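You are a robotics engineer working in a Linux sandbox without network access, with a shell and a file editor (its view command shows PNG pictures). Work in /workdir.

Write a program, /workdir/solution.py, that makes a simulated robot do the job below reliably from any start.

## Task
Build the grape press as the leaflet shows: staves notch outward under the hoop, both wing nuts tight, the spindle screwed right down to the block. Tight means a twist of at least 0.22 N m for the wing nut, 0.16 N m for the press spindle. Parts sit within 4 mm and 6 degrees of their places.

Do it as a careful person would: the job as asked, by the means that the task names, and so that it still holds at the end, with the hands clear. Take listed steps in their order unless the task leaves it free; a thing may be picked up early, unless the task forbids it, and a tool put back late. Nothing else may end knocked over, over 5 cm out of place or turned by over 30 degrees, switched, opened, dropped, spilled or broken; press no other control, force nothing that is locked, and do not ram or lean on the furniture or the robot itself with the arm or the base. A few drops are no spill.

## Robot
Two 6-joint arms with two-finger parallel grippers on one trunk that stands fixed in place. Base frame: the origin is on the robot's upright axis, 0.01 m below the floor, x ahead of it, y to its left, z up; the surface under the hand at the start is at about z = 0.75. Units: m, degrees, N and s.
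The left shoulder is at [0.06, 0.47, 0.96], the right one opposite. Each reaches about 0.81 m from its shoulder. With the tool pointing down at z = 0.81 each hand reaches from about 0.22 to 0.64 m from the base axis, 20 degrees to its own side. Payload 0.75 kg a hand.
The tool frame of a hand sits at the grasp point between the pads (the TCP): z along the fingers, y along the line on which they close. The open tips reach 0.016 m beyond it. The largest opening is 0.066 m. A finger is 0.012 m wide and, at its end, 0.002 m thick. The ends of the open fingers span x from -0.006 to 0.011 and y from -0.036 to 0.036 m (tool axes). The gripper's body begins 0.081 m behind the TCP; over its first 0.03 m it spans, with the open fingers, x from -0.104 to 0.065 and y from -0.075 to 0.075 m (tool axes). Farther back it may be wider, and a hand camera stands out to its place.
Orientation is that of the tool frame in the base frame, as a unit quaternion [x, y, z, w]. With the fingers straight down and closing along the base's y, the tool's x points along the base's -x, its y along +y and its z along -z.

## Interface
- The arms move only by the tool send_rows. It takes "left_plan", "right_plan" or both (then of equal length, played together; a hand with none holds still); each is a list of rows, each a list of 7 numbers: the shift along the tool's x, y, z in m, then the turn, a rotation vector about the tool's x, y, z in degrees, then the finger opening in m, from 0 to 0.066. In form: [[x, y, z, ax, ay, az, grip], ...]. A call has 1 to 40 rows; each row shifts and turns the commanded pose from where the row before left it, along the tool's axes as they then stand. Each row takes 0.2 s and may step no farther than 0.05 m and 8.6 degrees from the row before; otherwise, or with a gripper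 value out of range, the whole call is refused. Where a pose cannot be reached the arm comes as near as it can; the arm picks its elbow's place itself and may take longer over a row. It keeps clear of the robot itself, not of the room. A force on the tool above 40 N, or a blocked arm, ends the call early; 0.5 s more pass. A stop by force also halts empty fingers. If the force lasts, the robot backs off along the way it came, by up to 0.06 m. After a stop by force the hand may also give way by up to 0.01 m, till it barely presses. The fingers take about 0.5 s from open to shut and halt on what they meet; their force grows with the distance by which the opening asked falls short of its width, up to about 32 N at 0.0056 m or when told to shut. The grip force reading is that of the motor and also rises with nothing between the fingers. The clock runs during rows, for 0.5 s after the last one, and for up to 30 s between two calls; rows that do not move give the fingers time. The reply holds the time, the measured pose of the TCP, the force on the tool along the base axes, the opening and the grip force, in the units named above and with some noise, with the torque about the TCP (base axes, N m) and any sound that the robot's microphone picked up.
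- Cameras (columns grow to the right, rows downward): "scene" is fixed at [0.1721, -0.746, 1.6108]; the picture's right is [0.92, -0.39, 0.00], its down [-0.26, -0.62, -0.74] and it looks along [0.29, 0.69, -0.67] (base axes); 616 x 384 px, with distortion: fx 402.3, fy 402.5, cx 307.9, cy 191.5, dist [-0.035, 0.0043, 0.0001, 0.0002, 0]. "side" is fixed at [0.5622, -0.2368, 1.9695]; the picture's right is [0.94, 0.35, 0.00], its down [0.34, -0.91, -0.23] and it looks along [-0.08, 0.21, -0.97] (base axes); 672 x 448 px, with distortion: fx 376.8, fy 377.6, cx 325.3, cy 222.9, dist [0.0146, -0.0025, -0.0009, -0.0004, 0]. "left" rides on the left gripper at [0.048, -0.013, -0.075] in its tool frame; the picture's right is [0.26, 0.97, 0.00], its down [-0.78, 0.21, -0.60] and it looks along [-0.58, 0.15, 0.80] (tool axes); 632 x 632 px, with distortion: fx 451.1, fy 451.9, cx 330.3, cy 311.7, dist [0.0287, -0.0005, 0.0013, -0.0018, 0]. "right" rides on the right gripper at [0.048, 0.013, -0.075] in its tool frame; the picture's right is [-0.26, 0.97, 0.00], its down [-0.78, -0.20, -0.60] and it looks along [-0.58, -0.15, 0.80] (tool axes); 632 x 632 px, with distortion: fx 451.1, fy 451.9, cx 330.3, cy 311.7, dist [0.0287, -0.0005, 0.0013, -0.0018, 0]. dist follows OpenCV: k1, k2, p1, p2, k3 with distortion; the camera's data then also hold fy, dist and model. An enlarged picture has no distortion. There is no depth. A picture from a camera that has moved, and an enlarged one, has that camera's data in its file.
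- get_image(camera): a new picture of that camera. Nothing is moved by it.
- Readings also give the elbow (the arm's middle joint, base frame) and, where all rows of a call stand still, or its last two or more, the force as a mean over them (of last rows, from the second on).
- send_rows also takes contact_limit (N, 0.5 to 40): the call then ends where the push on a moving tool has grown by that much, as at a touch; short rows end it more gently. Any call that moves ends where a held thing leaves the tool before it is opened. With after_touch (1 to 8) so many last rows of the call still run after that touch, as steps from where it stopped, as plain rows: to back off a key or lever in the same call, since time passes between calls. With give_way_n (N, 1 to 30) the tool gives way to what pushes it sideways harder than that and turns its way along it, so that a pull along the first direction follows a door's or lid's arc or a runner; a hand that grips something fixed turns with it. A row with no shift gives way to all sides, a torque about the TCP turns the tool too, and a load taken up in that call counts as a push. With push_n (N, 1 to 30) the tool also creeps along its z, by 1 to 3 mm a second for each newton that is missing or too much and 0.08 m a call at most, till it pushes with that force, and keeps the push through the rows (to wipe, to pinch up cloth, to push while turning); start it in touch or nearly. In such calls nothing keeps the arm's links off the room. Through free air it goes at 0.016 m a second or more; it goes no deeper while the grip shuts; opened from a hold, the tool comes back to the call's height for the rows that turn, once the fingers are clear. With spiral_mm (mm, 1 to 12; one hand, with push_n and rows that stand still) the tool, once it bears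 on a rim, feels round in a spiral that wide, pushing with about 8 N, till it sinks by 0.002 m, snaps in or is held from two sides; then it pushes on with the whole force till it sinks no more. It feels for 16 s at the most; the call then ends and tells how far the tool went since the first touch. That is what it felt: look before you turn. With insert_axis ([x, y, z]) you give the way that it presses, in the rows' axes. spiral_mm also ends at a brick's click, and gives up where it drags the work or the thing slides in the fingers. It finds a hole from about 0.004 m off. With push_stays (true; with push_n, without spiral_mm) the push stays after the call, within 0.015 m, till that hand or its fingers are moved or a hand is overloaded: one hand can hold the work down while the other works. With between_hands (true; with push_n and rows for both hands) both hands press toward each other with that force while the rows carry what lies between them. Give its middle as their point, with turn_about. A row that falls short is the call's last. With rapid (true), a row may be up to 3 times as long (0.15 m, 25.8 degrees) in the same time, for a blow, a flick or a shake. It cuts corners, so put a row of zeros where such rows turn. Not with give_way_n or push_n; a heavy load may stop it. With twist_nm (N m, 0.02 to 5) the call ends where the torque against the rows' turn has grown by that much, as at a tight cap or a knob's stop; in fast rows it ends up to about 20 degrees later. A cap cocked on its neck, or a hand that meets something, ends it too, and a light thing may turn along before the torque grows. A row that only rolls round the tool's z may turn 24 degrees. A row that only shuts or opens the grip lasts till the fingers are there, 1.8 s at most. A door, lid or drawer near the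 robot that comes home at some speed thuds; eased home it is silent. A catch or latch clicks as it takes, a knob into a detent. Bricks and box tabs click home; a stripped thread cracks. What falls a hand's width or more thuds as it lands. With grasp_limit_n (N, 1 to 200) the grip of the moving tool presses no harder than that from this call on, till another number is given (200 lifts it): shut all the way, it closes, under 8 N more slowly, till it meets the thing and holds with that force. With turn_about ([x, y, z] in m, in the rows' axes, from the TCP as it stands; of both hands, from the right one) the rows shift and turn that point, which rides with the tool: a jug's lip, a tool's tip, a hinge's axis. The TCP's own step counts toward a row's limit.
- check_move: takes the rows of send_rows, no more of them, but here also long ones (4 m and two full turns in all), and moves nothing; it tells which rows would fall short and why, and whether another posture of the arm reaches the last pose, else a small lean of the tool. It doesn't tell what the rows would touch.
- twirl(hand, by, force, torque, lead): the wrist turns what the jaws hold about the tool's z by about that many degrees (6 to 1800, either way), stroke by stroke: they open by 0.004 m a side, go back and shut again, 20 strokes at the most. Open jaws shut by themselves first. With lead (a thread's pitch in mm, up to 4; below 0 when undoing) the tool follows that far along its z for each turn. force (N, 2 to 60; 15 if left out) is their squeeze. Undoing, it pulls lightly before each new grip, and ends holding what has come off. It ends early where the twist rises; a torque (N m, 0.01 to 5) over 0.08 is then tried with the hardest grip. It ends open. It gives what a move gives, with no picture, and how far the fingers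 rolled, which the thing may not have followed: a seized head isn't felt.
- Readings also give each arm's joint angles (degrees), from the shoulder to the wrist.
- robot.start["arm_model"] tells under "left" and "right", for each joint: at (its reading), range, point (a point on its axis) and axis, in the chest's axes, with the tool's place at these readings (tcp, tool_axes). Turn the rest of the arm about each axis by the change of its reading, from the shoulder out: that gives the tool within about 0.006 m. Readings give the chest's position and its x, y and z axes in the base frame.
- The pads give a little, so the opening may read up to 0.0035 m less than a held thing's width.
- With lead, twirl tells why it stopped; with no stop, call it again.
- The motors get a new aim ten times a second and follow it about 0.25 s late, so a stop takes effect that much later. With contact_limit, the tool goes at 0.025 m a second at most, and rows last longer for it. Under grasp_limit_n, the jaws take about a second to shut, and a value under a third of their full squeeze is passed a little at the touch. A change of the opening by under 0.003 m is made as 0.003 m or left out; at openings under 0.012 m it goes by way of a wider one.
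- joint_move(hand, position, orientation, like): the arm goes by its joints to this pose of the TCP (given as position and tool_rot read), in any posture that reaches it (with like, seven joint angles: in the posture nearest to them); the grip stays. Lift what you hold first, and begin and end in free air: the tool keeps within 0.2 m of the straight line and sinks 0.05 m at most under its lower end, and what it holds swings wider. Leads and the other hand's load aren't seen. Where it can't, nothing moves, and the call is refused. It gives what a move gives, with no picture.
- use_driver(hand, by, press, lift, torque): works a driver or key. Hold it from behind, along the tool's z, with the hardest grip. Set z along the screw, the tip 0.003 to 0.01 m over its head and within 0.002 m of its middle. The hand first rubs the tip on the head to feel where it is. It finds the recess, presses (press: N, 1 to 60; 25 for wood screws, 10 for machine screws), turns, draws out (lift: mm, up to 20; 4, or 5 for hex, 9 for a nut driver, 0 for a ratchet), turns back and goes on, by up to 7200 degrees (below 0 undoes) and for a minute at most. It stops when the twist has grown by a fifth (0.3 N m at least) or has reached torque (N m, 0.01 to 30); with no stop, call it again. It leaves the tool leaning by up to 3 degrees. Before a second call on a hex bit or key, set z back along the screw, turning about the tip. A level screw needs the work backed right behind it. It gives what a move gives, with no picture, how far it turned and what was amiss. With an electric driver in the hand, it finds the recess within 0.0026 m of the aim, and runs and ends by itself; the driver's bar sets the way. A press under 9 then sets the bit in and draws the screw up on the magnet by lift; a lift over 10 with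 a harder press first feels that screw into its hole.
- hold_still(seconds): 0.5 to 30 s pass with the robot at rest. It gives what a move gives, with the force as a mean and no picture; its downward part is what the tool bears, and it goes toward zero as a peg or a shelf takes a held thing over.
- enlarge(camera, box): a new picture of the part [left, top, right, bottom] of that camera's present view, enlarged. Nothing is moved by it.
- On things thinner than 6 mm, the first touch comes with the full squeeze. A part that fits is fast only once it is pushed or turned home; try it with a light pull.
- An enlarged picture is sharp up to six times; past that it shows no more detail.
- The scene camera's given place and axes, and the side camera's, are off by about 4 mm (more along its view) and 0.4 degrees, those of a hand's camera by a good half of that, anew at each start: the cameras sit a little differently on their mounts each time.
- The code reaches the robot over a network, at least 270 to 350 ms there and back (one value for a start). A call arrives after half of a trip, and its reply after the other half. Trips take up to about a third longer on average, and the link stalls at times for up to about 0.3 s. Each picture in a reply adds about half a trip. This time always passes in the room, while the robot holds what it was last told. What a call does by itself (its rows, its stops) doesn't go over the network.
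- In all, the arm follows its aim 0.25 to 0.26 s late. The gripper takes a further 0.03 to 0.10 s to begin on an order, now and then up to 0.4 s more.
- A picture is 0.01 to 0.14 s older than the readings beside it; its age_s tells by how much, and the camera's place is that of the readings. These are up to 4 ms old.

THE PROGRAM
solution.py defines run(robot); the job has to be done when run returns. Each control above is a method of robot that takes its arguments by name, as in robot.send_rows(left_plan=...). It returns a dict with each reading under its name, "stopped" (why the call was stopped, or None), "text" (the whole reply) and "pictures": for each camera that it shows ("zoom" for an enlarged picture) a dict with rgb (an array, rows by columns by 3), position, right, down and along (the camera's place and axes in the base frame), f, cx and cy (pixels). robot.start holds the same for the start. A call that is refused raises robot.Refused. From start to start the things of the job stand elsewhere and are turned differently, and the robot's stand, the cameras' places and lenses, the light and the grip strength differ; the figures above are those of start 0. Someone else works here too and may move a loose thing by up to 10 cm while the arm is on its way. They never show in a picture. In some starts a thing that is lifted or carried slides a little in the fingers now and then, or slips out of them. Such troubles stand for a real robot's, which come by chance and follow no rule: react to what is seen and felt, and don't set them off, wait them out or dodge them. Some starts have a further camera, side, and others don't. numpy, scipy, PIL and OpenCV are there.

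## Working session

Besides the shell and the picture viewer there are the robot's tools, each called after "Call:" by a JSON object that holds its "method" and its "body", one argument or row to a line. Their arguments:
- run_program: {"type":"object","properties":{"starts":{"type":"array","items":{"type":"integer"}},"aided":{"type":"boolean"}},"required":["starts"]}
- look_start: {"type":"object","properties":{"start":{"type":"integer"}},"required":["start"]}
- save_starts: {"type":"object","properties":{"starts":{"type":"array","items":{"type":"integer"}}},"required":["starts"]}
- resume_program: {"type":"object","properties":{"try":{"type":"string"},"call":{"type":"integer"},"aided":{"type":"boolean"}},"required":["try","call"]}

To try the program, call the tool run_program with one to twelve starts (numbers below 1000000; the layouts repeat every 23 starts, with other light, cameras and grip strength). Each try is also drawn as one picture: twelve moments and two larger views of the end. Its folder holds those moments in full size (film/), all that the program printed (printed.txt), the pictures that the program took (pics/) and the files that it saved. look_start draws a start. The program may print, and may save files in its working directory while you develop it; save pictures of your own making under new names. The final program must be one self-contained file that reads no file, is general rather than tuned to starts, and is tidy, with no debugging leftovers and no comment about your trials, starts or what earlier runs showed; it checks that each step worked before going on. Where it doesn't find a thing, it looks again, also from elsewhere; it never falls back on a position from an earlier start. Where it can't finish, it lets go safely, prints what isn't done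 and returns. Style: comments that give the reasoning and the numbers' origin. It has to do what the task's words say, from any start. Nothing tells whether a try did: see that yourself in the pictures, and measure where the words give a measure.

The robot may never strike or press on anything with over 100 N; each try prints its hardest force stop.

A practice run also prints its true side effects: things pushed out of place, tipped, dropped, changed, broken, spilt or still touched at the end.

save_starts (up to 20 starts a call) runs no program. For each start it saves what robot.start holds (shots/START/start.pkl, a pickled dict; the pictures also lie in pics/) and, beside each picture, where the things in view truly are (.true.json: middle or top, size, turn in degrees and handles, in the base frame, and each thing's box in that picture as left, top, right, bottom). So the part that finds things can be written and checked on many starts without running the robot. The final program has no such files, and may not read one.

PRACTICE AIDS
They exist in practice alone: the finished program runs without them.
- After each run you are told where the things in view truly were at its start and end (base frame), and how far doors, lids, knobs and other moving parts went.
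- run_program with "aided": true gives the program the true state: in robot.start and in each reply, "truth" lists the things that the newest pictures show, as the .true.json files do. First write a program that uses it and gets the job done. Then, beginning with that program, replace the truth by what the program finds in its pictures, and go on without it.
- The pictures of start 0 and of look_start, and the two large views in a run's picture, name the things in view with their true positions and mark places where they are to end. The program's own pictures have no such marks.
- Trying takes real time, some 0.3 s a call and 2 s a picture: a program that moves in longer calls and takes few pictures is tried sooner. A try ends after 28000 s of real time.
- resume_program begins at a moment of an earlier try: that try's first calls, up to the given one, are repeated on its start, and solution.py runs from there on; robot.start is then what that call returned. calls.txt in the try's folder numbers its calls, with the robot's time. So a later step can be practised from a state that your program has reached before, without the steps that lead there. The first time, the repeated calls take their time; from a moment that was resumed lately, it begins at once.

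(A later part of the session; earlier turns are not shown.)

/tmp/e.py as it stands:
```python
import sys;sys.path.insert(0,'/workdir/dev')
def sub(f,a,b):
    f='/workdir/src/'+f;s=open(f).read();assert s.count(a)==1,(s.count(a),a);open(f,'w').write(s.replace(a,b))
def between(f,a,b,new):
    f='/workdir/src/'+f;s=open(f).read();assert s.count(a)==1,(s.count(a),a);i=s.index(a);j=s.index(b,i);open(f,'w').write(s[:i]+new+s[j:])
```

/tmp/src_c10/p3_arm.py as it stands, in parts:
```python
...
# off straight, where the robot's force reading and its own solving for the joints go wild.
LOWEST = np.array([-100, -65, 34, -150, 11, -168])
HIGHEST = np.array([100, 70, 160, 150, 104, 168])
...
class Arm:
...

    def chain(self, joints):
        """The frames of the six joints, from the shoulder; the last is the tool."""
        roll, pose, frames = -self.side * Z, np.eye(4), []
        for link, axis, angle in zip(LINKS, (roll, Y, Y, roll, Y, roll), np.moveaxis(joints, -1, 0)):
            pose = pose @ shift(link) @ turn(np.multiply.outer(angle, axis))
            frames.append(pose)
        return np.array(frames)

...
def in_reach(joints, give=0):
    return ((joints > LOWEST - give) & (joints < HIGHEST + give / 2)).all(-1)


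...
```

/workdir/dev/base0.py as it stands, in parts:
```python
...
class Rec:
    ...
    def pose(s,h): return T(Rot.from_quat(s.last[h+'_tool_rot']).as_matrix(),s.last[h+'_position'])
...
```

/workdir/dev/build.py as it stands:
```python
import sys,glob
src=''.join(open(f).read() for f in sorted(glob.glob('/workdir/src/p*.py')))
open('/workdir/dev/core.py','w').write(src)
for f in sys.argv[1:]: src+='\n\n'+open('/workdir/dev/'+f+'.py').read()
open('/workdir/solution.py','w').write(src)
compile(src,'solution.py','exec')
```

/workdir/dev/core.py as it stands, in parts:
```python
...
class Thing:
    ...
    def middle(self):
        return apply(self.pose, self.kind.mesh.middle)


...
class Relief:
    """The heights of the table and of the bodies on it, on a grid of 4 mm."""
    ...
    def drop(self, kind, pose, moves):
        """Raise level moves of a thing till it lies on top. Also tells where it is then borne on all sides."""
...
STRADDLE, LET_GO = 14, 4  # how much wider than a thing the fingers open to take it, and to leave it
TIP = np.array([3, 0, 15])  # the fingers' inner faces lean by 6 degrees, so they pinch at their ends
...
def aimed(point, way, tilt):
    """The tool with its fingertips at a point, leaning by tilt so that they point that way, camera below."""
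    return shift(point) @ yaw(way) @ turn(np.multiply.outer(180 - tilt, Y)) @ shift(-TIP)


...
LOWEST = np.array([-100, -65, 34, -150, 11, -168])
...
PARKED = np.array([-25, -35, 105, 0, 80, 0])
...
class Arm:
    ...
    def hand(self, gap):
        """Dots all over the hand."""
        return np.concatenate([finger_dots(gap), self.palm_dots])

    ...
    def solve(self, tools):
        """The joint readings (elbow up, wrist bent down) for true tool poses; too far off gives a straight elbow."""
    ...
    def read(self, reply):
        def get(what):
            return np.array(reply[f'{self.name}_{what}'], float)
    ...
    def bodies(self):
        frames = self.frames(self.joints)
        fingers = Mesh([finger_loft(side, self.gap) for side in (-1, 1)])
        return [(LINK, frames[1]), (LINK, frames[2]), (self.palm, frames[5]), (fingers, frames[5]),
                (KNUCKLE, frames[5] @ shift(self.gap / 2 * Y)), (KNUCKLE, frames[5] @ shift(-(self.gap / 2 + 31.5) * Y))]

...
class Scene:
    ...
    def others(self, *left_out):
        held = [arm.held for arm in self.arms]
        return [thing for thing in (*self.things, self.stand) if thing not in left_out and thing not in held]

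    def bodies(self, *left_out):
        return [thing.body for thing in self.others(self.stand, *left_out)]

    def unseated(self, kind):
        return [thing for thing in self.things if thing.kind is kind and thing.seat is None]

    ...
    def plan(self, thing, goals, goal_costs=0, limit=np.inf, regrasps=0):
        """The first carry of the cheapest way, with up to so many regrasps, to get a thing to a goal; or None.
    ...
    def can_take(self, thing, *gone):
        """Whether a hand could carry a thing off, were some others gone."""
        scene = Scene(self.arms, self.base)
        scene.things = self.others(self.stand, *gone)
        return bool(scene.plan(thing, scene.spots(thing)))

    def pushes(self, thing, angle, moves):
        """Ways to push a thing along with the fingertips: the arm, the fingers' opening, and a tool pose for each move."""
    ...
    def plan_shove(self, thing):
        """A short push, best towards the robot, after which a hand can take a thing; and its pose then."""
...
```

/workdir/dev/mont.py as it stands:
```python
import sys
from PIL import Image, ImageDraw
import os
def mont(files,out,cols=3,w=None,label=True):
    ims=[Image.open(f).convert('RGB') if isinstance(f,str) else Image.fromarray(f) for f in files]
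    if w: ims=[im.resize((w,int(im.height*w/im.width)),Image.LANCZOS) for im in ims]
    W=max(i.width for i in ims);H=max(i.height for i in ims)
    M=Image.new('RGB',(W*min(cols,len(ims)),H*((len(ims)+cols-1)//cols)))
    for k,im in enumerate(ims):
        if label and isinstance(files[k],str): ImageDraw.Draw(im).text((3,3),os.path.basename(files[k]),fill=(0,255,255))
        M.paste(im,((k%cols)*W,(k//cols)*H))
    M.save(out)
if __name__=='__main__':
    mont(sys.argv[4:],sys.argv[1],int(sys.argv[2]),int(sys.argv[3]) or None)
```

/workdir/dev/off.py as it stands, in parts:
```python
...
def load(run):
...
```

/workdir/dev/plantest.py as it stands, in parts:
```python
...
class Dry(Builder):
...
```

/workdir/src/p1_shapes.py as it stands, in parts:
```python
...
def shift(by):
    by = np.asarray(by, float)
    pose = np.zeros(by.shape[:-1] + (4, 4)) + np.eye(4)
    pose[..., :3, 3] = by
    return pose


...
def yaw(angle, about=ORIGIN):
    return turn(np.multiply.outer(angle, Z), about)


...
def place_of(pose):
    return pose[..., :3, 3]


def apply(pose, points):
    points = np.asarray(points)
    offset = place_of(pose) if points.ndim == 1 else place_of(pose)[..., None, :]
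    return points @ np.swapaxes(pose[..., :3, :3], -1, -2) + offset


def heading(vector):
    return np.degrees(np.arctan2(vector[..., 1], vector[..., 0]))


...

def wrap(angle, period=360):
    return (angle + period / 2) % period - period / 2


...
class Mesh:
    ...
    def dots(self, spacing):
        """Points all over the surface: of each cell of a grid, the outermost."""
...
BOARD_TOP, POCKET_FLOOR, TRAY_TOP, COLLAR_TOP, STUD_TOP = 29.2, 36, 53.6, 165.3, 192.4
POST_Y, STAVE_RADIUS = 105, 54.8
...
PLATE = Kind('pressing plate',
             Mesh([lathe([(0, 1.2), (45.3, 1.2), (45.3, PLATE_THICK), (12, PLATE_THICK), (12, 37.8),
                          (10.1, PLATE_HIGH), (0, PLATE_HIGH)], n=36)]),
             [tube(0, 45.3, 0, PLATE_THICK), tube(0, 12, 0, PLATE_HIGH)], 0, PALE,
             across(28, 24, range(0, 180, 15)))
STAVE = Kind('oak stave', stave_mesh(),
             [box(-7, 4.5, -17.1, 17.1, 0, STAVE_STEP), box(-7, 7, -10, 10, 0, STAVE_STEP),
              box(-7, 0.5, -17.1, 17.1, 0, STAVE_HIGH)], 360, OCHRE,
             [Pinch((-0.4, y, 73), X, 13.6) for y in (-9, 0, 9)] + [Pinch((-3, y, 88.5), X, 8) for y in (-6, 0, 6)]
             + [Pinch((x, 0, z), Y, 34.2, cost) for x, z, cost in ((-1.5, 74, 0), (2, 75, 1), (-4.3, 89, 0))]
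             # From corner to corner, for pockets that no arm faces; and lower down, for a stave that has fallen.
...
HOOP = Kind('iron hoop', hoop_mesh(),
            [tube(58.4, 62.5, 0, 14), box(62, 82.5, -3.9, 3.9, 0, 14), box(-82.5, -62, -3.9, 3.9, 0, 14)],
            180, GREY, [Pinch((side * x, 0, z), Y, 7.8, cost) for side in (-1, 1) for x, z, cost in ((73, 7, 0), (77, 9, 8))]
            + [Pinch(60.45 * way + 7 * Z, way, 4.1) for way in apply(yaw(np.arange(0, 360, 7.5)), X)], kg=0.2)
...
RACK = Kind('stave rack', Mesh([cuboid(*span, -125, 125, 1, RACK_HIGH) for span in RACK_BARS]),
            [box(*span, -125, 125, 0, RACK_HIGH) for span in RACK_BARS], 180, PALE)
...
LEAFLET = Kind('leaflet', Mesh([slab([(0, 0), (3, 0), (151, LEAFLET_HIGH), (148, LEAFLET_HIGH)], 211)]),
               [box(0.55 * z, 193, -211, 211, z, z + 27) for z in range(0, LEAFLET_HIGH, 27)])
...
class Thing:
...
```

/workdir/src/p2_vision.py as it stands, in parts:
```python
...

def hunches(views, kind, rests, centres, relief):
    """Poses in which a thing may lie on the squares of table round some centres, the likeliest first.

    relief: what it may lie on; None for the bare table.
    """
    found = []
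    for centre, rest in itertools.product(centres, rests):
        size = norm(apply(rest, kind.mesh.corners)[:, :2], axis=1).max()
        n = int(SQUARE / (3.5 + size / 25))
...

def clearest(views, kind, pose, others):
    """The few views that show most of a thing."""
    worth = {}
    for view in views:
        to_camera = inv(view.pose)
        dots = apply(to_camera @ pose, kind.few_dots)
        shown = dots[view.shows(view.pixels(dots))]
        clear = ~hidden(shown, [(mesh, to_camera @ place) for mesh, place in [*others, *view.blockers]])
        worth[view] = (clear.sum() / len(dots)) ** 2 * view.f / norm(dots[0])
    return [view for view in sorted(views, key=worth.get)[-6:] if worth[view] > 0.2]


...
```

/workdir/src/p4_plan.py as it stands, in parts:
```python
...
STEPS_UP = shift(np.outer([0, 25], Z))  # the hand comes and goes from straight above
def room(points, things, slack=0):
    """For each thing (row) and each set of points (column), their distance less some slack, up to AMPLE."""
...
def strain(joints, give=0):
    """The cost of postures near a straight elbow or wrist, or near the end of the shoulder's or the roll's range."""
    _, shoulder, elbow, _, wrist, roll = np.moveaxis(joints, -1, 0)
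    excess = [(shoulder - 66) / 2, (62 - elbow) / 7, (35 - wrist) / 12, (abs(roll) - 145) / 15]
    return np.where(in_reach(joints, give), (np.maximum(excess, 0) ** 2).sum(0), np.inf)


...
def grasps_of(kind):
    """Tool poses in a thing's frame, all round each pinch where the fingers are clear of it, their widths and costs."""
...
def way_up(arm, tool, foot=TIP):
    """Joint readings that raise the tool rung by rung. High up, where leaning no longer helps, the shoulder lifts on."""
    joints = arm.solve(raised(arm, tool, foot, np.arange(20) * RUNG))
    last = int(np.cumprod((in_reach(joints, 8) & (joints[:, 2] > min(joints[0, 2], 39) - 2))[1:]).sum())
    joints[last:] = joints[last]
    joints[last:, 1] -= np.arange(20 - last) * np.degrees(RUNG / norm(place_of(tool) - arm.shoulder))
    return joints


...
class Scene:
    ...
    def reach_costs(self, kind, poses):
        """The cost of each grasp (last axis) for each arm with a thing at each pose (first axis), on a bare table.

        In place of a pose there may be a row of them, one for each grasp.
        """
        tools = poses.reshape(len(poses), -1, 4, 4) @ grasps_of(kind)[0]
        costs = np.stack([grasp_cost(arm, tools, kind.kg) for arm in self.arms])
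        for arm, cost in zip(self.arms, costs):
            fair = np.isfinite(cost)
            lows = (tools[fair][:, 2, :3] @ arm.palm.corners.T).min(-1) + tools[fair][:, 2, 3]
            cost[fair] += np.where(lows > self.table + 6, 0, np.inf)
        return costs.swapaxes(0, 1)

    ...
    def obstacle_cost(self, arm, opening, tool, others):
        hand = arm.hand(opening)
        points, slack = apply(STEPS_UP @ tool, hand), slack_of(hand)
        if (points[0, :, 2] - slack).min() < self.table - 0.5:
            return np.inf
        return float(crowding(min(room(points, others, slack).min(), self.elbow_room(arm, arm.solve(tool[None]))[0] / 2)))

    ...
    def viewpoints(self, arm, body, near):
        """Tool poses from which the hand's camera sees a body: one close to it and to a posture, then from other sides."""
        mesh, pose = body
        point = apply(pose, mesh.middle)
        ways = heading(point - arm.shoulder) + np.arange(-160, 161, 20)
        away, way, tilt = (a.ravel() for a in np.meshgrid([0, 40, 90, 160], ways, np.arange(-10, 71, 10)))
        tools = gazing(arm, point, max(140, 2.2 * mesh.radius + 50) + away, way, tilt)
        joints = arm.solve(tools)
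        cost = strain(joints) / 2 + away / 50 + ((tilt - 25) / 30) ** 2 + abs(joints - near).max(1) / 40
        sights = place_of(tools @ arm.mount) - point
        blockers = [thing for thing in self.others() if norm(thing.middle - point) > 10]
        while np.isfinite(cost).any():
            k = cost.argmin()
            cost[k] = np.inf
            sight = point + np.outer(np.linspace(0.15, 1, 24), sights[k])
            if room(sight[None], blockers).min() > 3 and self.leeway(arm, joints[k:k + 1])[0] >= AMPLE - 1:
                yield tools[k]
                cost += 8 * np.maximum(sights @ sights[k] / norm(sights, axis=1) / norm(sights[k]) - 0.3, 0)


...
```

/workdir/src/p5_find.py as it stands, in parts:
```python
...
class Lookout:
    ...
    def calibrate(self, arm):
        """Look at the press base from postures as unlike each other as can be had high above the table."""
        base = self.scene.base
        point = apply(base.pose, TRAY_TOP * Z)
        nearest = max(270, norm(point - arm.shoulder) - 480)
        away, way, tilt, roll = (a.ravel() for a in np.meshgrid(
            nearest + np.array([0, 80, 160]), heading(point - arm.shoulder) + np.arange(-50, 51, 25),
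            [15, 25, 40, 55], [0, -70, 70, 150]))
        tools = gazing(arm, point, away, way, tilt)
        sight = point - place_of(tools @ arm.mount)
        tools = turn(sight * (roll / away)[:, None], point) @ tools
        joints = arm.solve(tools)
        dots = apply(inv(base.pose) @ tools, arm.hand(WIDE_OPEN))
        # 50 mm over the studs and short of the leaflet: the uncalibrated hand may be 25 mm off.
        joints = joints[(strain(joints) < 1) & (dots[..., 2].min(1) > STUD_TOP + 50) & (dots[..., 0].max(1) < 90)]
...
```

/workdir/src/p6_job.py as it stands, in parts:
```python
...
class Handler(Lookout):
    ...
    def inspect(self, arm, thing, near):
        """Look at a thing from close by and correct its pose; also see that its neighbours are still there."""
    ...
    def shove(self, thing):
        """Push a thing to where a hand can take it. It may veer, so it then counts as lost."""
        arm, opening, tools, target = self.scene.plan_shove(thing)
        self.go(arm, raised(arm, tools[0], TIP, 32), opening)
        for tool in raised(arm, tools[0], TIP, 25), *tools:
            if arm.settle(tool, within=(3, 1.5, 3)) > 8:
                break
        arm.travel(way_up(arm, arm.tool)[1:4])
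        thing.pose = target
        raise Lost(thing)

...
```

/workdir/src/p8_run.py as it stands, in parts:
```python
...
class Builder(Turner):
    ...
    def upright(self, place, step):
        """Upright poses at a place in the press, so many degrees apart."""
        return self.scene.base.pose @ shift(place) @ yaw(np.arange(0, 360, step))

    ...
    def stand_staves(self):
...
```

```bash
cd /workdir && grep -il crack runs/04*/trace.txt; cat dev/plantest.py; cat > /tmp/a.py <<'E'
import json,glob,numpy as np
seen={}
for d in sorted(glob.glob('/workdir/shots/*'),key=lambda d:int(d.split('/')[-1])):
    s=int(d.split('/')[-1]);T={}
    for f in glob.glob(d+'/**/*.true.json',recursive=True):
        j=json.load(open(f));j=j if isinstance(j,list) else j.get('things',j)
        for t in j: T.setdefault(t['name'],t)
    if s in(20,30,26): print(s,{k[:12]:(t.get('centre'),t.get('yaw')) for k,t in T.items() if k.split()[-1] in('base','hoop','beam','rack','leaflet')})
E
python3 /tmp/a.py
```

```text
"dry run of the planner: plantest.py what seed layouts...   (what: letters of psHbBnS; F = each stave falls once)"
from off import *
def middle_of(k,p): d=apply(p,k.mesh.corners);return (d.min(0)+d.max(0))/2
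Arm.travel=Arm.follow=Arm.settle=lambda *a,**k:True
class Dry(Builder):
    def __init__(s,n,seed):
        s.rng=rng=np.random.default_rng([n,seed]);L=pickle.load(open('layouts.pkl','rb'))[n%23];M=pickle.load(open('stands.pkl','rb'))[n];st=pickle.load(open('/workdir/shots/0/start.pkl','rb'))
        s.arms=[Arm(Fake(st),h) for h in('left','right')];P=M@L['press'];s.scene=sc=Scene(s.arms,Thing(BASE,P));s.out=[];s.fall=0
        for a in s.arms:
            a.joints=PARKED+0.
            if seed: a.faults[:12]=rng.normal(size=12)*[1,1,1,.1,.1,.2,.4,.5,.5,2,2,2]
        sc.things+=[Thing(RACK,P@shift([0,310,0])),Thing(HOLDER,P@shift([55,-345,0]))]
        for t in L['things']:
            if t['name'] in('leaflet','copper coil'): continue
            k=KINDS[t['name']];c=np.r_[apply(M,np.array(t['centre'])*1000)[:2],sc.table];t['yaw']+=heading(M[:3,0])
            if k is not SPINDLE: sc.things.append(Thing(k,shift(c)@yaw(t['yaw']+(90 if k in(HOOP,BEAM) else 0))))
            elif t['centre'][2]*1000-sc.table>30: sc.things.append(Thing(k,P@shift([55,-345,0])))
            else:
                ps=[shift(c-middle_of(k,p)*[1,1,0])@p for p in yaw(rng.uniform(0,360,60))@k.rests[0]]
                sc.things.append(Thing(k,max(ps,key=lambda p:min(0,room(apply(p,k.dots)[None],sc.things).min()))))
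        ls=[Thing(LEAFLET,P@shift([x,y,0])) for x in(190,205,225) for y in(-50,0,-100,-75,-25)]
        sc.things.append(max(ls,key=lambda l:min(8,min(room(apply(t.pose,t.kind.dots)[None],[l]).min() for t in sc.things))))
    def inspect(s,arm,thing,near):
        if next(s.scene.viewpoints(arm,thing.body,near),None) is None: s.out.append('NOVIEW')
    def take(s,thing,c):
        a=c.arm;sw=round(heading((c.start@inv(thing.pose))[:3,0]));width=c.width;a.joints=q=a.solve(c.start@c.grasp);a.held,a.in_hand,a.gap=thing,inv(c.grasp),width;r=a.solve(c.target@c.grasp)
        w=s.scene.way_in(a);b=a.burden(w[-1] if w else q,thing.kind.kg)
        s.out.append(f"{thing.kind.name.split()[-1][:2]}{a.name[0].upper()}{width:.0f}{'>' if not c.final else '='+str(round(heading((inv(s.scene.base.pose)@c.target)[:3,0])/45)%8) if thing.kind is STAVE else ''}"+(f'~{sw}' if sw else '')+(f'[e{q[2]:.0f}]' if q[2]<50 else '')+(f'[E{r[2]:.0f}]' if r[2]<50 else '')+(f'[b{b:.1f}]' if b>3.7 else ''))
        if s.fall and thing.kind.name in s.fall and not hasattr(thing,'fell'):
            thing.fell=1;a.held=None;k=thing.kind
            for _ in range(200):
                i=s.rng.integers(1,len(k.rests));p=shift(np.r_[thing.middle[:2]+s.rng.normal(size=2)*30,s.scene.table])@yaw(s.rng.uniform(0,360))@k.rests[i]
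                for h in (0,18):
                    g=room(apply(above(p,h),k.dots)[None],s.scene.others(thing)).min()
                    if -.5<g<(1 if h else 99): thing.pose=above(p,h);s.out.append(f'FELL{i}');raise Lost(thing)
    def find_again(s,*a): pass
    def shove(s,t):
        a,o,T,p=s.scene.plan_shove(t);s.out.append(f'SHOVE{(place_of(p)-place_of(t.pose))[:2].round()}');t.pose=p;raise Lost(t)
    def set_down(s,arm,spot): s.put(arm,spot,0);arm.held=None
    def put(s,arm,seat,depth): arm.held.pose=seat;arm.joints=arm.solve(seat@inv(arm.in_hand));return True
    def start_nut(s,arm,seat):
        s.put(arm,seat,0);s.out.append(f'sw{s.swings(arm,arm.held,yaw(WAYS[0],place_of(seat))@arm.tool,6)[0]}');return True
    def release(s,arm,*a): arm.held=None
    leave=release
    def screw_down(s,th):
        arm=st=None;A=[]
        for i in range(5):
            arm,st,a=s.best_stroke(th,arm,st,False);th.pose=th.pose@yaw(-a);A.append(a)
        s.out.append(f'turn{np.mean(A):.0f}')
if __name__=='__main__':
  for n in [int(a) for a in sys.argv[3:]] or range(23):
    j=Dry(n,int(sys.argv[2]));t=time.time();sc=j.scene;P=sc.base.pose;w=sys.argv[1];j.fall='oak stave pressing block'*('F' in w)
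    done={PLATE:[P@shift(TRAY_TOP*Z)],STAVE:j.upright(36*Z,45)@shift(STAVE_RADIUS*X),HOOP:[P@shift(117*Z)],BLOCK:[P@shift(65.4*Z)],BEAM:[P@shift(COLLAR_TOP*Z)],NUT:P@shift([[0,105,181.3],[0,-105,181.3]]),SPINDLE:[]}
    for c,f,k in zip('psHbBnS',(j.lay_plate,j.stand_staves,j.slip_on_hoop,j.stand_block,j.lay_beam,j.screw_on_nuts,j.screw_in_spindle),done):
        try:
            if c in w: f();continue
        except Trouble as e:
            j.out.append(f'**{str(e)[:16]}**')
            for a in j.arms: a.held=None
        for th,p in zip([x for x in sc.things if x.kind is k],done[k]): th.pose=th.seat=p
    print(n,place_of(P)[:2].round(),f'{time.time()-t:.0f}s',' '.join(j.out),flush=True)
20 {'iron hoop': ([0.746, 0.29, 0.748], 7.0), 'press beam': ([0.799, -0.369, 0.752], 94.0)}
26 {'iron hoop': ([0.702, 0.004, 0.751], -13.0), 'press beam': ([0.675, -0.707, 0.755], -106.0)}
30 {'iron hoop': ([0.764, 0.28, 0.753], 102.0), 'press beam': ([0.697, -0.353, 0.757], -86.0)}
```

```bash
cd /workdir && python3 dev/build.py; cat > /tmp/a.py <<'E'
from off import *
L=pickle.load(open('layouts.pkl','rb'));M=pickle.load(open('stands.pkl','rb'));G={}
for n in sorted(M):
    P=M[n]@L[n%23]['press'];key=None
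    for k in G:
        if k[0]==n%23 and norm(np.array(k[1:3])-place_of(P)[:2])<8: key=k
    G.setdefault(key or (n%23,*map(int,place_of(P)[:2].round()),round(heading(P[:3,0]))),[]).append(n)
print('; '.join(f'{k} {G[k]}'.replace(', ',',') for k in sorted(G) if sum(q[0]==k[0] for q in G)>1 or k[1]>560))
E
dev/py /tmp/a.py; (dev/py plantest.py psHbBnS 0 20 26 > /tmp/o1 2>&1 & dev/py plantest.py psHbBnS 0 30 > /tmp/o2 2>&1; wait); cat /tmp/o1 /tmp/o2
```

```text
(0,509,56,-3) [0,46,69,207]; (0,556,3,-3) [23,92]; (2,522,72,-6) [25]; (2,548,-132,-6) [2,48,71,94]; (3,471,-295,-4) [26,49,95,141]; (3,478,-196,-4) [72,118]; (3,485,-96,-4) [3,500000]; (7,535,8,0) [7,53,76]; (7,585,-42,-1) [30,99]; (11,565,-28,4) [11,34,57,333,1000,900001]; (13,495,-27,4) [13,36,59]; (13,549,-73,4) [82]; (15,562,-32,-2) [15,38,61,84]; (18,541,-41,5) [41,777]; (18,551,-140,5) [18,64,87]; (20,579,-77,7) [43,135]; (20,622,-21,7) [20,66,89,112,158,181,204]; (21,516,-29,2) [21]; (21,517,-79,2) [44,50000]; (21,518,-129,2) [67,90]
20 [622. -21.] 248s plR24 stL14> stR34=1[E47] stL8=2[E42] stL34> stR8=6 stL14=5 stL34=3 stL8> stR34=4 hoL4 **no hand can get ** hoL4> hoR8 blR46[e41] **no hand can get ** nuR19 sw80 turn71 nuR41> nuL19 sw75 turn69 spR53 turn40
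26 [ 471. -295.] 62s plR24 stR8=1 stR34=6 stR8=0 stR8=0 stR34=5 stR34=3 stL14> stR8=2 stL34> stR8=4 **no hand can get ** blR46 beR32 nuR19 sw180 turn180 nuR19 sw160 turn180 spR53 turn180
30 [585. -42.] 251s plR24 stL34> stR34=1 stL14=2[E48] stL14> stR34=0[E44] stL14> stR8=6 stL8=5 stL34=4[E45] stL34=3 **no hand can get ** hoL8> hoR8 blR46 beR32[b3.8] nuR19 sw110 turn109 nuR19> nuL19 sw85 turn85 spR53 turn70
```

```bash
cd /workdir && cat > /tmp/a.py <<'E'
exec(open('/tmp/e.py').read())
between('p4_plan.py',"        heel = dots[(along","    def plan_shove",'''        heel, hooked = dots[(along + abs(aside) + up / 2).argmin()], thing.kind is HOOP
        way, tilt = (a.ravel() for a in np.meshgrid(np.arange(0, 360, 10), np.arange(-20, 76, 2.5)))
        tilts = np.outer(np.linspace(1, 0.7 if hooked else 1, len(moves)), tilt)
        if hooked:  # it is drawn from within, and leaning fingers that come down on its wall wedge it the right way
            heel = place_of(thing.pose) + 61 * ahead + 4 * Z
        # Two fingertips side by side keep it from veering; shut ones fit into narrower gaps.
        for opening, behind, arm in itertools.product((20, 0), (10, 22), self.arms):
            tools = moves[:, None] @ aimed(heel - behind * ahead + 5 * Z, way, tilts)
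            cost = strain(arm.solve(tools), 3).max(0) / 6 + (tilt / 50) ** 2 + opening / 4 * abs(tools[0, :, :3, 1] @ ahead)
            for k in np.argsort(cost)[:min(np.sum(cost < 4), 120)]:
                if ((hooked or room(apply(STEPS_UP @ tools[0, k], arm.hand(opening)), [thing]).min() > 2)
                        and all(self.obstacle_cost(arm, opening, tool, others) < 10 for tool in tools[:, k])):
                    yield arm, opening, tools[:, k]

''')
E
python3 /tmp/a.py; python3 dev/build.py; cat > /tmp/a.py <<'E'
from plantest import *
st=pickle.load(open('/workdir/shots/0/start.pkl','rb'));m=st['arm_model']['left'];print([j['range'] for j in (m['joints'] if 'joints' in m else m)])
for n in 30,20:
  for lo in ([34,11],[31,7],[28,4]):
    core.LOWEST[[2,4]]=lo;j=Dry(n,0);sc=j.scene;P=j.upright(36*Z,45)@shift(STAVE_RADIUS*X);g,w,d=grasps_of(STAVE);fixed=[sc.base,Thing(PLATE,sc.base.pose@shift(TRAY_TOP*Z)),sc.things[-1]]
    C=sc.reach_costs(STAVE,P[[0,7]])
    for k,c in zip((0,7),C):
        R=[(c[a,i]+sc.obstacle_cost(j.arms[a],w[i]+LET_GO,P[k]@g[i],fixed),a,i) for a,i in np.argwhere(np.isfinite(c))]
        if R: v,a,i=min(R);print(n,lo,k,len(R),round(v,1),a,w[i],apply(g[i],TIP),j.arms[a].solve(P[k]@g[i]).round())
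E
(dev/py /tmp/a.py > /tmp/o1 2>&1 & for s in 0 1 2 3; do dev/py plantest.py H $s 26 72; done > /tmp/o2 2>&1; wait); cat /tmp/o1 /tmp/o2
```

```text
Traceback (most recent call last):
  File "/tmp/a.py", line 2, in <module>
    st=pickle.load(open('/workdir/shots/0/start.pkl','rb'));m=st['arm_model']['left'];print([j['range'] for j in (m['joints'] if 'joints' in m else m)])
                                                                                             ~^^^^^^^^^
TypeError: string indices must be integers, not 'str'
26 [ 471. -295.] 5s **no hand can get **
72 [ 478. -196.] 13s hoL4>[e49] hoR8
26 [ 471. -295.] 5s **no hand can get **
72 [ 478. -196.] 12s hoL4>[e50] hoR8
26 [ 471. -295.] 5s **no hand can get **
72 [ 478. -196.] 13s hoL4> hoR8
26 [ 471. -295.] 5s **no hand can get **
72 [ 478. -196.] 13s hoL4>[e48] hoR8
```

```bash
cd /workdir && sed -i "2s/.*/st=pickle.load(open('\/workdir\/shots\/0\/start.pkl','rb'));import re;print(re.findall(r'range.{0,130}',str(st['arm_model']['left']))[:1])/" /tmp/a.py; cat > /tmp/b.py <<'E'
from plantest import *
j=Dry(26,0);sc=j.scene;sc.things=[t for t in sc.things if t.kind is not STAVE];h=sc.unseated(HOOP)[0];a=j.arms[0];print(h.pose[:3,3],sc.table,[(t.kind.name,t.pose[:2,3]) for t in sc.things if t.kind in(RACK,LEAFLET)])
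for ang in 135,150:
    ahead=apply(yaw(ang),X);way,tilt=(x.ravel() for x in np.meshgrid(np.arange(0,360,10),np.arange(-20,76,2.5)))
    T=aimed(place_of(h.pose)+51*ahead+9*Z,way,tilt);q=a.solve(T);s=strain(q,3)
    for k in np.argsort(s)[:3]: print(ang,way[k],tilt[k],s[k].round(1),q[k].round(),sc.obstacle_cost(a,0,T[k],sc.others(h)))
    for L in 40,80,120:
        m=shift(np.outer(np.arange(0,L+21,20),ahead));print(L,next(sc.pushes(h,ang,m),None) is not None,sc.can_take(Thing(HOOP,m[-2]@h.pose),h),room(apply(m[-2]@h.pose,HOOP.dots)[None],sc.others(h)).min())
E
(dev/py /tmp/a.py > /tmp/o1 2>&1 & dev/py /tmp/b.py > /tmp/o2 2>&1; wait); cat /tmp/o1 /tmp/o2
```

```text
["range': [[-175.0, 175.0], [-104.0, 70.0], [0.0, 0.0], [2.0, 178.0], [-175.0, 175.0], [-105.0, 126.0], [-175.0, 175.0]], 'point': [[0.06"]
30 [34, 11] 0 73 3.5 1 34.2 [-4.3  0.  89. ] [ 49.  61.  53. -91.  48. 109.]
30 [34, 11] 7 112 inf 1 13.6 [-0.4 -9.  73. ] [ 30.  45.  86. 143.  22.  29.]
30 [31, 7] 0 74 3.5 1 34.2 [-4.3  0.  89. ] [ 49.  61.  53. -91.  48. 109.]
30 [31, 7] 7 121 26.5 0 34.2 [ 2.  0. 75.] [44. 69. 35.  9.  9. -9.]
30 [28, 4] 0 75 3.5 1 34.2 [-4.3  0.  89. ] [ 49.  61.  53. -91.  48. 109.]
30 [28, 4] 7 125 26.5 0 34.2 [ 2.  0. 75.] [44. 69. 35.  9.  9. -9.]
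20 [34, 11] 0 21 inf 1 36.0 [ 4.43  1.97 67.5 ] [ 40.  67.  36. -36.  21.  41.]
20 [34, 11] 7 96 inf 1 13.6 [-0.4 -9.  73. ] [ 27.  60.  68. 138.  38.  32.]
20 [31, 7] 0 22 inf 1 36.0 [ 4.28  1.92 67.24] [ 40.  68.  32. -28.  26.  33.]
20 [31, 7] 7 100 inf 1 13.6 [-0.4 -9.  73. ] [ 27.  60.  68. 138.  38.  32.]
20 [28, 4] 0 23 inf 1 36.0 [ 4.28  1.92 67.24] [ 40.  68.  32. -28.  26.  33.]
20 [28, 4] 7 101 inf 1 13.6 [-0.4 -9.  73. ] [ 27.  60.  68. 138.  38.  32.]
[702.05   3.74 744.  ] 744.0 [('stave rack', array([493.54,  13.95])), ('leaflet', array([ 672.14, -359.85]))]
135 330 67.5 6.9 [  37.   69.   56. -151.   14.  155.] inf
135 330 65.0 7.2 [  37.   69.   55. -142.   11.  146.] inf
135 320 65.0 7.3 [  34.   69.   55.  146.   10. -150.] inf
40 False True 25.0
80 False True 20.6414794921875
120 False True -5.49749755859375
150 330 67.5 6.6 [  39.   69.   56. -147.   15.  151.] inf
150 330 65.0 7.0 [  39.   69.   55. -137.   11.  141.] inf
150 330 70.0 7.0 [  39.   70.   56. -153.   18.  157.] inf
40 False True 25.0
80 False True 9.15130615234375
120 False True -4.55987548828125
```

```bash
cd /workdir && cat > /tmp/b.py <<'E'
from plantest import *
j=Dry(26,0);sc=j.scene;sc.things=[t for t in sc.things if t.kind is not STAVE];h=sc.unseated(HOOP)[0];a=j.arms[0]
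for ang in 135,150:
    ahead=apply(yaw(ang),X)
    for way,tilt in (320,50),(320,52.5),(320,55),(330,52.5):
      for z in 9,13:
        m=shift(np.outer(np.arange(0,61,20),ahead));T=m@aimed(place_of(h.pose)+51*ahead+z*Z,way,tilt*np.linspace(1,.7,4));q=a.solve(T)
        print(ang,way,tilt,z,strain(q,3).round(),q[0].round(),[round(sc.obstacle_cost(a,0,t,sc.others(h)),1) for t in T])
E
dev/py /tmp/b.py
```

```text
135 320 50 9 [15.  6.  3.  2.] [ 34.  70.  41.  14.  19. -17.] [inf, 2.2, 0.2, 0.2]
135 320 50 13 [14.  6.  3.  1.] [ 34.  70.  42.  14.  19. -17.] [inf, 0.5, 0.2, 0.2]
135 320 52.5 9 [12.  5.  3.  1.] [ 34.  69.  45.  20.  14. -23.] [inf, inf, 0.3, 0.2]
135 320 52.5 13 [11.  5.  2.  1.] [ 34.  69.  45.  19.  14. -22.] [inf, 2.4, 0.2, 0.2]
135 320 55 9 [11.  5.  3.  1.] [ 34.  69.  48.  30.  10. -33.] [inf, inf, 0.9, 0.2]
135 320 55 13 [10.  5.  2.  1.] [ 34.  68.  48.  29.  10. -32.] [inf, inf, 0.3, 0.2]
135 330 52.5 9 [12.  5.  3.  1.] [ 37.  70.  45. -22.  15.  26.] [inf, inf, 0.3, 0.2]
135 330 52.5 13 [11.  5.  2.  1.] [ 37.  69.  45. -22.  15.  26.] [inf, 2.4, 0.2, 0.2]
150 320 50 9 [15.  6.  3.  1.] [ 35.  70.  42.  11.  18. -14.] [inf, 2.2, 0.2, 0.2]
150 320 50 13 [13.  5.  3.  1.] [ 35.  70.  42.  11.  19. -13.] [inf, 0.5, 0.2, 0.2]
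150 320 52.5 9 [12.  5.  2.  1.] [ 35.  69.  45.  16.  14. -18.] [inf, inf, 0.3, 0.2]
150 320 52.5 13 [11.  5.  2.  1.] [ 35.  69.  46.  16.  14. -18.] [inf, 2.4, 0.2, 0.2]
150 320 55 9 [10.  5.  3.  1.] [ 35.  69.  48.  25.   9. -27.] [inf, inf, 0.9, 0.2]
150 320 55 13 [9. 5. 2. 1.] [ 35.  68.  48.  24.   9. -27.] [inf, inf, 0.3, 0.2]
150 330 52.5 9 [12.  5.  2.  1.] [ 38.  70.  45. -26.  15.  30.] [inf, inf, 0.3, 0.2]
150 330 52.5 13 [11.  5.  2.  1.] [ 38.  69.  45. -26.  15.  30.] [inf, 2.3, 0.2, 0.2]
```

```bash
cd /workdir && cat > /tmp/a.py <<'E'
exec(open('/tmp/e.py').read())
sub('p4_plan.py',"way, tilt = (a.ravel() for a in np.meshgrid(np.arange(0, 360, 10), np.arange(-20, 76, 2.5)))","way, tilt, roll = grid(np.arange(0, 360, 10), np.arange(-20, 76, 2.5), [0, -30, 30])")
sub('p4_plan.py',"5 * Z, way, tilts)\n            cost = strain(arm.solve(tools), 3).max(0) / 6 + (tilt / 50) ** 2 + opening / 4 * abs(tools[0, :, :3, 1] @ ahead)\n",
"""5 * Z, way, tilts) @ yaw(roll, TIP)
            askew = abs(tools[0, :, :3, 1] @ ahead) + abs(tools[0, :, 2, 1])
            cost = strain(arm.solve(tools)).max(0) / 6 + (tilt / 50) ** 2 + opening / 4 * askew
""")
sub('p4_plan.py',"61 * ahead + 4 * Z","61 * ahead + 5 * Z")
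sub('p1_shapes.py',"def wrap(angle, period=360):",'''def grid(*values):
    """All combinations of some values, as one flat array for each."""
    return [column.ravel() for column in np.meshgrid(*values)]


def wrap(angle, period=360):''')
sub('p4_plan.py',"(a.ravel() for a in np.meshgrid([0, 40, 90, 160], ways, np.arange(-10, 71, 10)))","grid([0, 40, 90, 160], ways, np.arange(-10, 71, 10))")
sub('p5_find.py',"""(a.ravel() for a in np.meshgrid(
            nearest + np.array([0, 80, 160]), heading(point - arm.shoulder) + np.arange(-50, 51, 25),
            [15, 25, 40, 55], [0, -70, 70, 150]))""","""grid(nearest + np.array([0, 80, 160]), ways, [15, 25, 40, 55], [0, -70, 70, 150])""")
sub('p5_find.py',"        nearest = max(270, norm(point - arm.shoulder) - 480)\n","        nearest = max(270, norm(point - arm.shoulder) - 480)\n        ways = heading(point - arm.shoulder) + np.arange(-50, 51, 25)\n")
sub('p5_find.py',"""(a.ravel() for a in np.meshgrid(
            [400, 460, 520, 600], way + np.arange(-160, 161, 20), np.arange(-50, 51, 5)))""","grid([400, 460, 520, 600], way + np.arange(-160, 161, 20), np.arange(-50, 51, 5))")
s=open('/workdir/src/p2_vision.py').read();i=s.index('def hunches');j=s.index('def clearest')
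open('/workdir/src/p2_vision.py','w').write(s[:i]+s[i:j].replace('grid','steps')+s[j:])
E
python3 /tmp/a.py; python3 dev/build.py; cat > /tmp/b.py <<'E'
from plantest import *
for n in 30,43,11,15:
  for lo in ([34,11],[30,6]):
   o=[]
   for seed in range(1,9):
    core.LOWEST[[2,4]]=lo;j=Dry(n,seed);sc=j.scene;P=j.upright(36*Z,45)@shift(STAVE_RADIUS*X);g,w,d=grasps_of(STAVE);fixed=[sc.base,Thing(PLATE,sc.base.pose@shift(TRAY_TOP*Z)),sc.things[-1]]
    C=sc.reach_costs(STAVE,P[[0,1,7]]);W=[]
    for k,c in zip((0,1,7),C):
        R=[(c[a,i]+sc.obstacle_cost(j.arms[a],w[i]+LET_GO,P[k]@g[i],fixed),k,a,i) for a,i in np.argwhere(np.isfinite(c))];W.append(min(R))
    v,k,a,i=max(W);o.append(f"p{k}:{v:.0f}"+str(j.arms[a].solve(P[k]@g[i])[[2,4]].astype(int))*bool(np.isfinite(v)))
   print(n,lo,*o)
E
(dev/py /tmp/b.py > /tmp/o1 2>&1 & for s in 0 1 2 3 4 5 6 7; do dev/py plantest.py H $s 26; done > /tmp/o2 2>&1; wait); cat /tmp/o1 /tmp/o2
```

```text
30 [34, 11] p7:inf p7:inf p7:inf p7:inf p7:inf p7:inf p7:inf p7:inf
30 [30, 6] p7:29[33  9] p7:26[35  8] p7:26[35  7] p7:24[36  8] p7:27[33  8] p7:26[34 10] p7:30[32 10] p7:26[35  7]
43 [34, 11] p7:5[48 60] p7:4[49 61] p7:4[49 64] p7:4[50 59] p7:5[49 63] p7:4[50 61] p7:5[48 64] p7:5[49 62]
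43 [30, 6] p7:5[48 60] p7:4[49 61] p7:4[49 64] p7:4[50 59] p7:5[49 63] p7:4[50 61] p7:5[48 64] p7:5[49 62]
11 [34, 11] p7:13[42 11] p7:9[46 15] p7:10[46 14] p7:9[46 15] p7:12[43 12] p7:11[45 12] p7:10[45 12] p7:10[46 13]
11 [30, 6] p7:12[45  9] p7:9[46 15] p7:10[46 14] p7:9[46 15] p7:12[43 12] p7:11[45 12] p7:10[45 12] p7:10[46 13]
15 [34, 11] p7:10[45 13] p7:9[46 15] p7:10[46 14] p7:9[46 14] p7:9[45 18] p7:10[46 13] p7:11[45 13] p7:10[45 13]
15 [30, 6] p7:10[45 13] p7:9[46 15] p7:10[46 14] p7:9[46 14] p7:9[45 18] p7:10[46 13] p7:11[45 13] p7:10[45 13]
26 [ 471. -295.] 25s SHOVE[-35.  20.] hoL4>~-30 hoR8
26 [ 471. -295.] 12s **no hand can get **
26 [ 471. -295.] 12s **no hand can get **
26 [ 471. -295.] 12s **no hand can get **
26 [ 471. -295.] 11s **no hand can get **
26 [ 471. -295.] 12s **no hand can get **
26 [ 471. -295.] 24s SHOVE[-35.  20.] hoL4>~-30 hoR8
26 [ 471. -295.] 24s SHOVE[-35.  20.] hoL4>~-30 hoR8
```

```bash
cd /workdir && cat > /tmp/a.py <<'E'
exec(open('/tmp/e.py').read())
sub('p4_plan.py',"""            for k in np.argsort(cost)[:min(np.sum(cost < 4), 120)]:""","""            cost[arm.lowest(tools[0]) < self.table + 6] = np.inf
            for k in np.argsort(cost)[:min(np.sum(cost < 5), 120)]:""")
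sub('p4_plan.py',"""            lows = (tools[fair][:, 2, :3] @ arm.palm.corners.T).min(-1) + tools[fair][:, 2, 3]
            cost[fair] += np.where(lows > self.table + 6, 0, np.inf)""","""            cost[fair] += np.where(arm.lowest(tools[fair]) > self.table + 6, 0, np.inf)""")
sub('p3_arm.py',"    def chain(self, joints):",'''    def lowest(self, tools):
        """For each tool pose, how low the hand comes behind the fingers."""
        return (tools[:, 2, :3] @ self.palm.corners.T).min(-1) + tools[:, 2, 3]

    def chain(self, joints):''')
sub('p3_arm.py',"[-100, -65, 34, -150, 11, -168]","[-100, -65, 31, -150, 6, -168]")
sub('p4_plan.py',"(35 - wrist) / 12, ","(35 - wrist) / 12, (12 - wrist) / 1.5, ")
sub('p4_plan.py',"last = int(np.cumprod((in_reach(joints, 8) &","last = int(np.cumprod((in_reach(joints, 8) &")
sub('p3_arm.py',"    return ((joints > LOWEST - give) & (joints < HIGHEST + give / 2)).all(-1)","""    \"\"\"give: by how much the limits may be passed; the wrist still keeps bent.\"\"\"
    return ((joints > LOWEST - give) & (joints < HIGHEST + give / 2)).all(-1) & (joints[..., 4] > 3)""")
E
python3 /tmp/a.py; python3 dev/build.py; (for s in 1 2 3 4 ; do dev/py plantest.py H $s 26; done > /tmp/o1 2>&1 & (dev/py plantest.py H 5 26;dev/py plantest.py s 1 30) > /tmp/o2 2>&1; wait); cat /tmp/o1 /tmp/o2
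```

```text
26 [ 471. -295.] 12s **no hand can get **
26 [ 471. -295.] 12s **no hand can get **
26 [ 471. -295.] 13s **no hand can get **
26 [ 471. -295.] 13s **no hand can get **
26 [ 471. -295.] 13s **no hand can get **
30 [585. -42.] 126s stL34> stL34=7[E34] stL14> stR34=1 stL14=2[E47] stL14> stR34=0[E46] stL34=3 stL34> stR8=6 stL34> stR34=4 **no hand can get **
```

```bash
cd /workdir && cat > /tmp/b.py <<'E'
from plantest import *
for seed in 1,2,3:
  j=Dry(26,seed);sc=j.scene;sc.things=[t for t in sc.things if t.kind is not STAVE];h=sc.unseated(HOOP)[0];a=j.arms[0];rel=Relief(sc.table,sc.bodies(h))
  for ang in 120,135,150,165:
    ahead=apply(yaw(ang),X);o=[]
    for L in 40,80:
        m=shift(np.outer(np.arange(0,L+21,20),ahead));poses=rel.drop(HOOP,h.pose,m[:-1])[0]@h.pose
        o.append((L,int(next(sc.pushes(h,ang,m),None) is not None),int(sc.can_take(Thing(HOOP,m[-2]@h.pose),h)),round(np.diff(poses[:,2,3]).max())))
    print(seed,ang,o)
E
cat > /tmp/a.py <<'E'
from plantest import *
j=Dry(30,1);sc=j.scene;p=sc.unseated(PLATE)[0];p.pose=p.seat=sc.base.pose@shift(TRAY_TOP*Z)
try: j.stand_staves()
except Trouble as e: print(e)
print(j.out);t=sc.unseated(STAVE)[0];print(t.pose[:3,3],heading(t.pose[:3,0]),sc.can_take(t))
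P=j.upright(36*Z,45)@shift(STAVE_RADIUS*X)
for k in range(8): c=sc.plan(t,P[k:k+1],0,np.inf,2);print(k,c and round(c.cost),end='; ')
E
(dev/py /tmp/a.py > /tmp/o1 2>&1 & dev/py /tmp/b.py > /tmp/o2 2>&1; wait); cat /tmp/o1 /tmp/o2
```

```text
no hand can get at the oak stave
['stL34>', 'stL34=7[E34]', 'stL14>', 'stR34=1', 'stL14=2[E47]', 'stL14>', 'stR34=0[E46]', 'stL34=3', 'stL34>', 'stR8=6', 'stL34>', 'stR34=4']
[736.74  63.35 746.  ] -120.06094525606665 False
0 None; 1 None; 2 None; 3 None; 4 None; 5 None; 6 None; 7 None; 1 120 [(40, 0, 1, 0), (80, 0, 1, 0)]
1 135 [(40, 0, 1, 0), (80, 0, 1, 0)]
1 150 [(40, 0, 1, 0), (80, 0, 1, 0)]
1 165 [(40, 0, 1, 0), (80, 0, 1, 0)]
2 120 [(40, 0, 1, 0), (80, 0, 1, 0)]
2 135 [(40, 0, 1, 0), (80, 0, 1, 0)]
2 150 [(40, 0, 1, 0), (80, 0, 1, 0)]
2 165 [(40, 0, 1, 0), (80, 0, 1, 0)]
3 120 [(40, 0, 1, 0), (80, 0, 1, 0)]
3 135 [(40, 0, 1, 0), (80, 0, 1, 0)]
3 150 [(40, 0, 1, 0), (80, 0, 1, 0)]
3 165 [(40, 0, 1, 0), (80, 0, 1, 0)]
```

```bash
cd /workdir && cat > /tmp/a.py <<'E'
exec(open('/tmp/e.py').read())
sub('p4_plan.py',"61 * ahead + 5 * Z","63 * ahead + 7 * Z")
sub('p4_plan.py',"grid(np.arange(0, 360, 10), np.arange(-20, 76, 2.5), [0, -30, 30])","grid(np.arange(0, 360, 7.5), np.arange(-20, 66, 2.5), [0, -30, 30])")
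E
python3 /tmp/a.py; python3 dev/build.py; (for s in 1 2 3 ; do dev/py plantest.py H $s 26; done > /tmp/o1 2>&1 & for s in 4 5 6; do dev/py plantest.py H $s 26; done > /tmp/o2 2>&1; wait); cat /tmp/o1 /tmp/o2
```

```text
26 [ 471. -295.] 25s SHOVE[-35.  20.] hoL4>~-30 hoR8
26 [ 471. -295.] 26s SHOVE[-35.  20.] hoL4>~-30 hoR8
26 [ 471. -295.] 26s SHOVE[-35.  20.] hoL4>~-30[e50] hoR8
26 [ 471. -295.] 26s SHOVE[-35.  20.] hoL4>~-30 hoR8
26 [ 471. -295.] 26s SHOVE[-35.  20.] hoL4>~-30[e50] hoR8
26 [ 471. -295.] 25s SHOVE[-39.  10.] hoL4>~-30[e49] hoR8
```

```bash
cd /workdir && cat > /tmp/a.py <<'E'
exec(open('/tmp/e.py').read())
sub('p6_job.py',"""        arm, opening, tools, target = self.scene.plan_shove(thing)
""","""        arm = self.arms[int(thing.middle[1] < 0)]
        self.inspect(arm, thing, PARKED)
        arm, opening, tools, target = self.scene.plan_shove(thing)
""")
E
python3 /tmp/a.py; dev/b.sh "HASTY=False" "SKIP=True" && python3 -m pyflakes dev/core.py 2>&1 | head -5
```

```text
python3.13: No module named pyflakes
```

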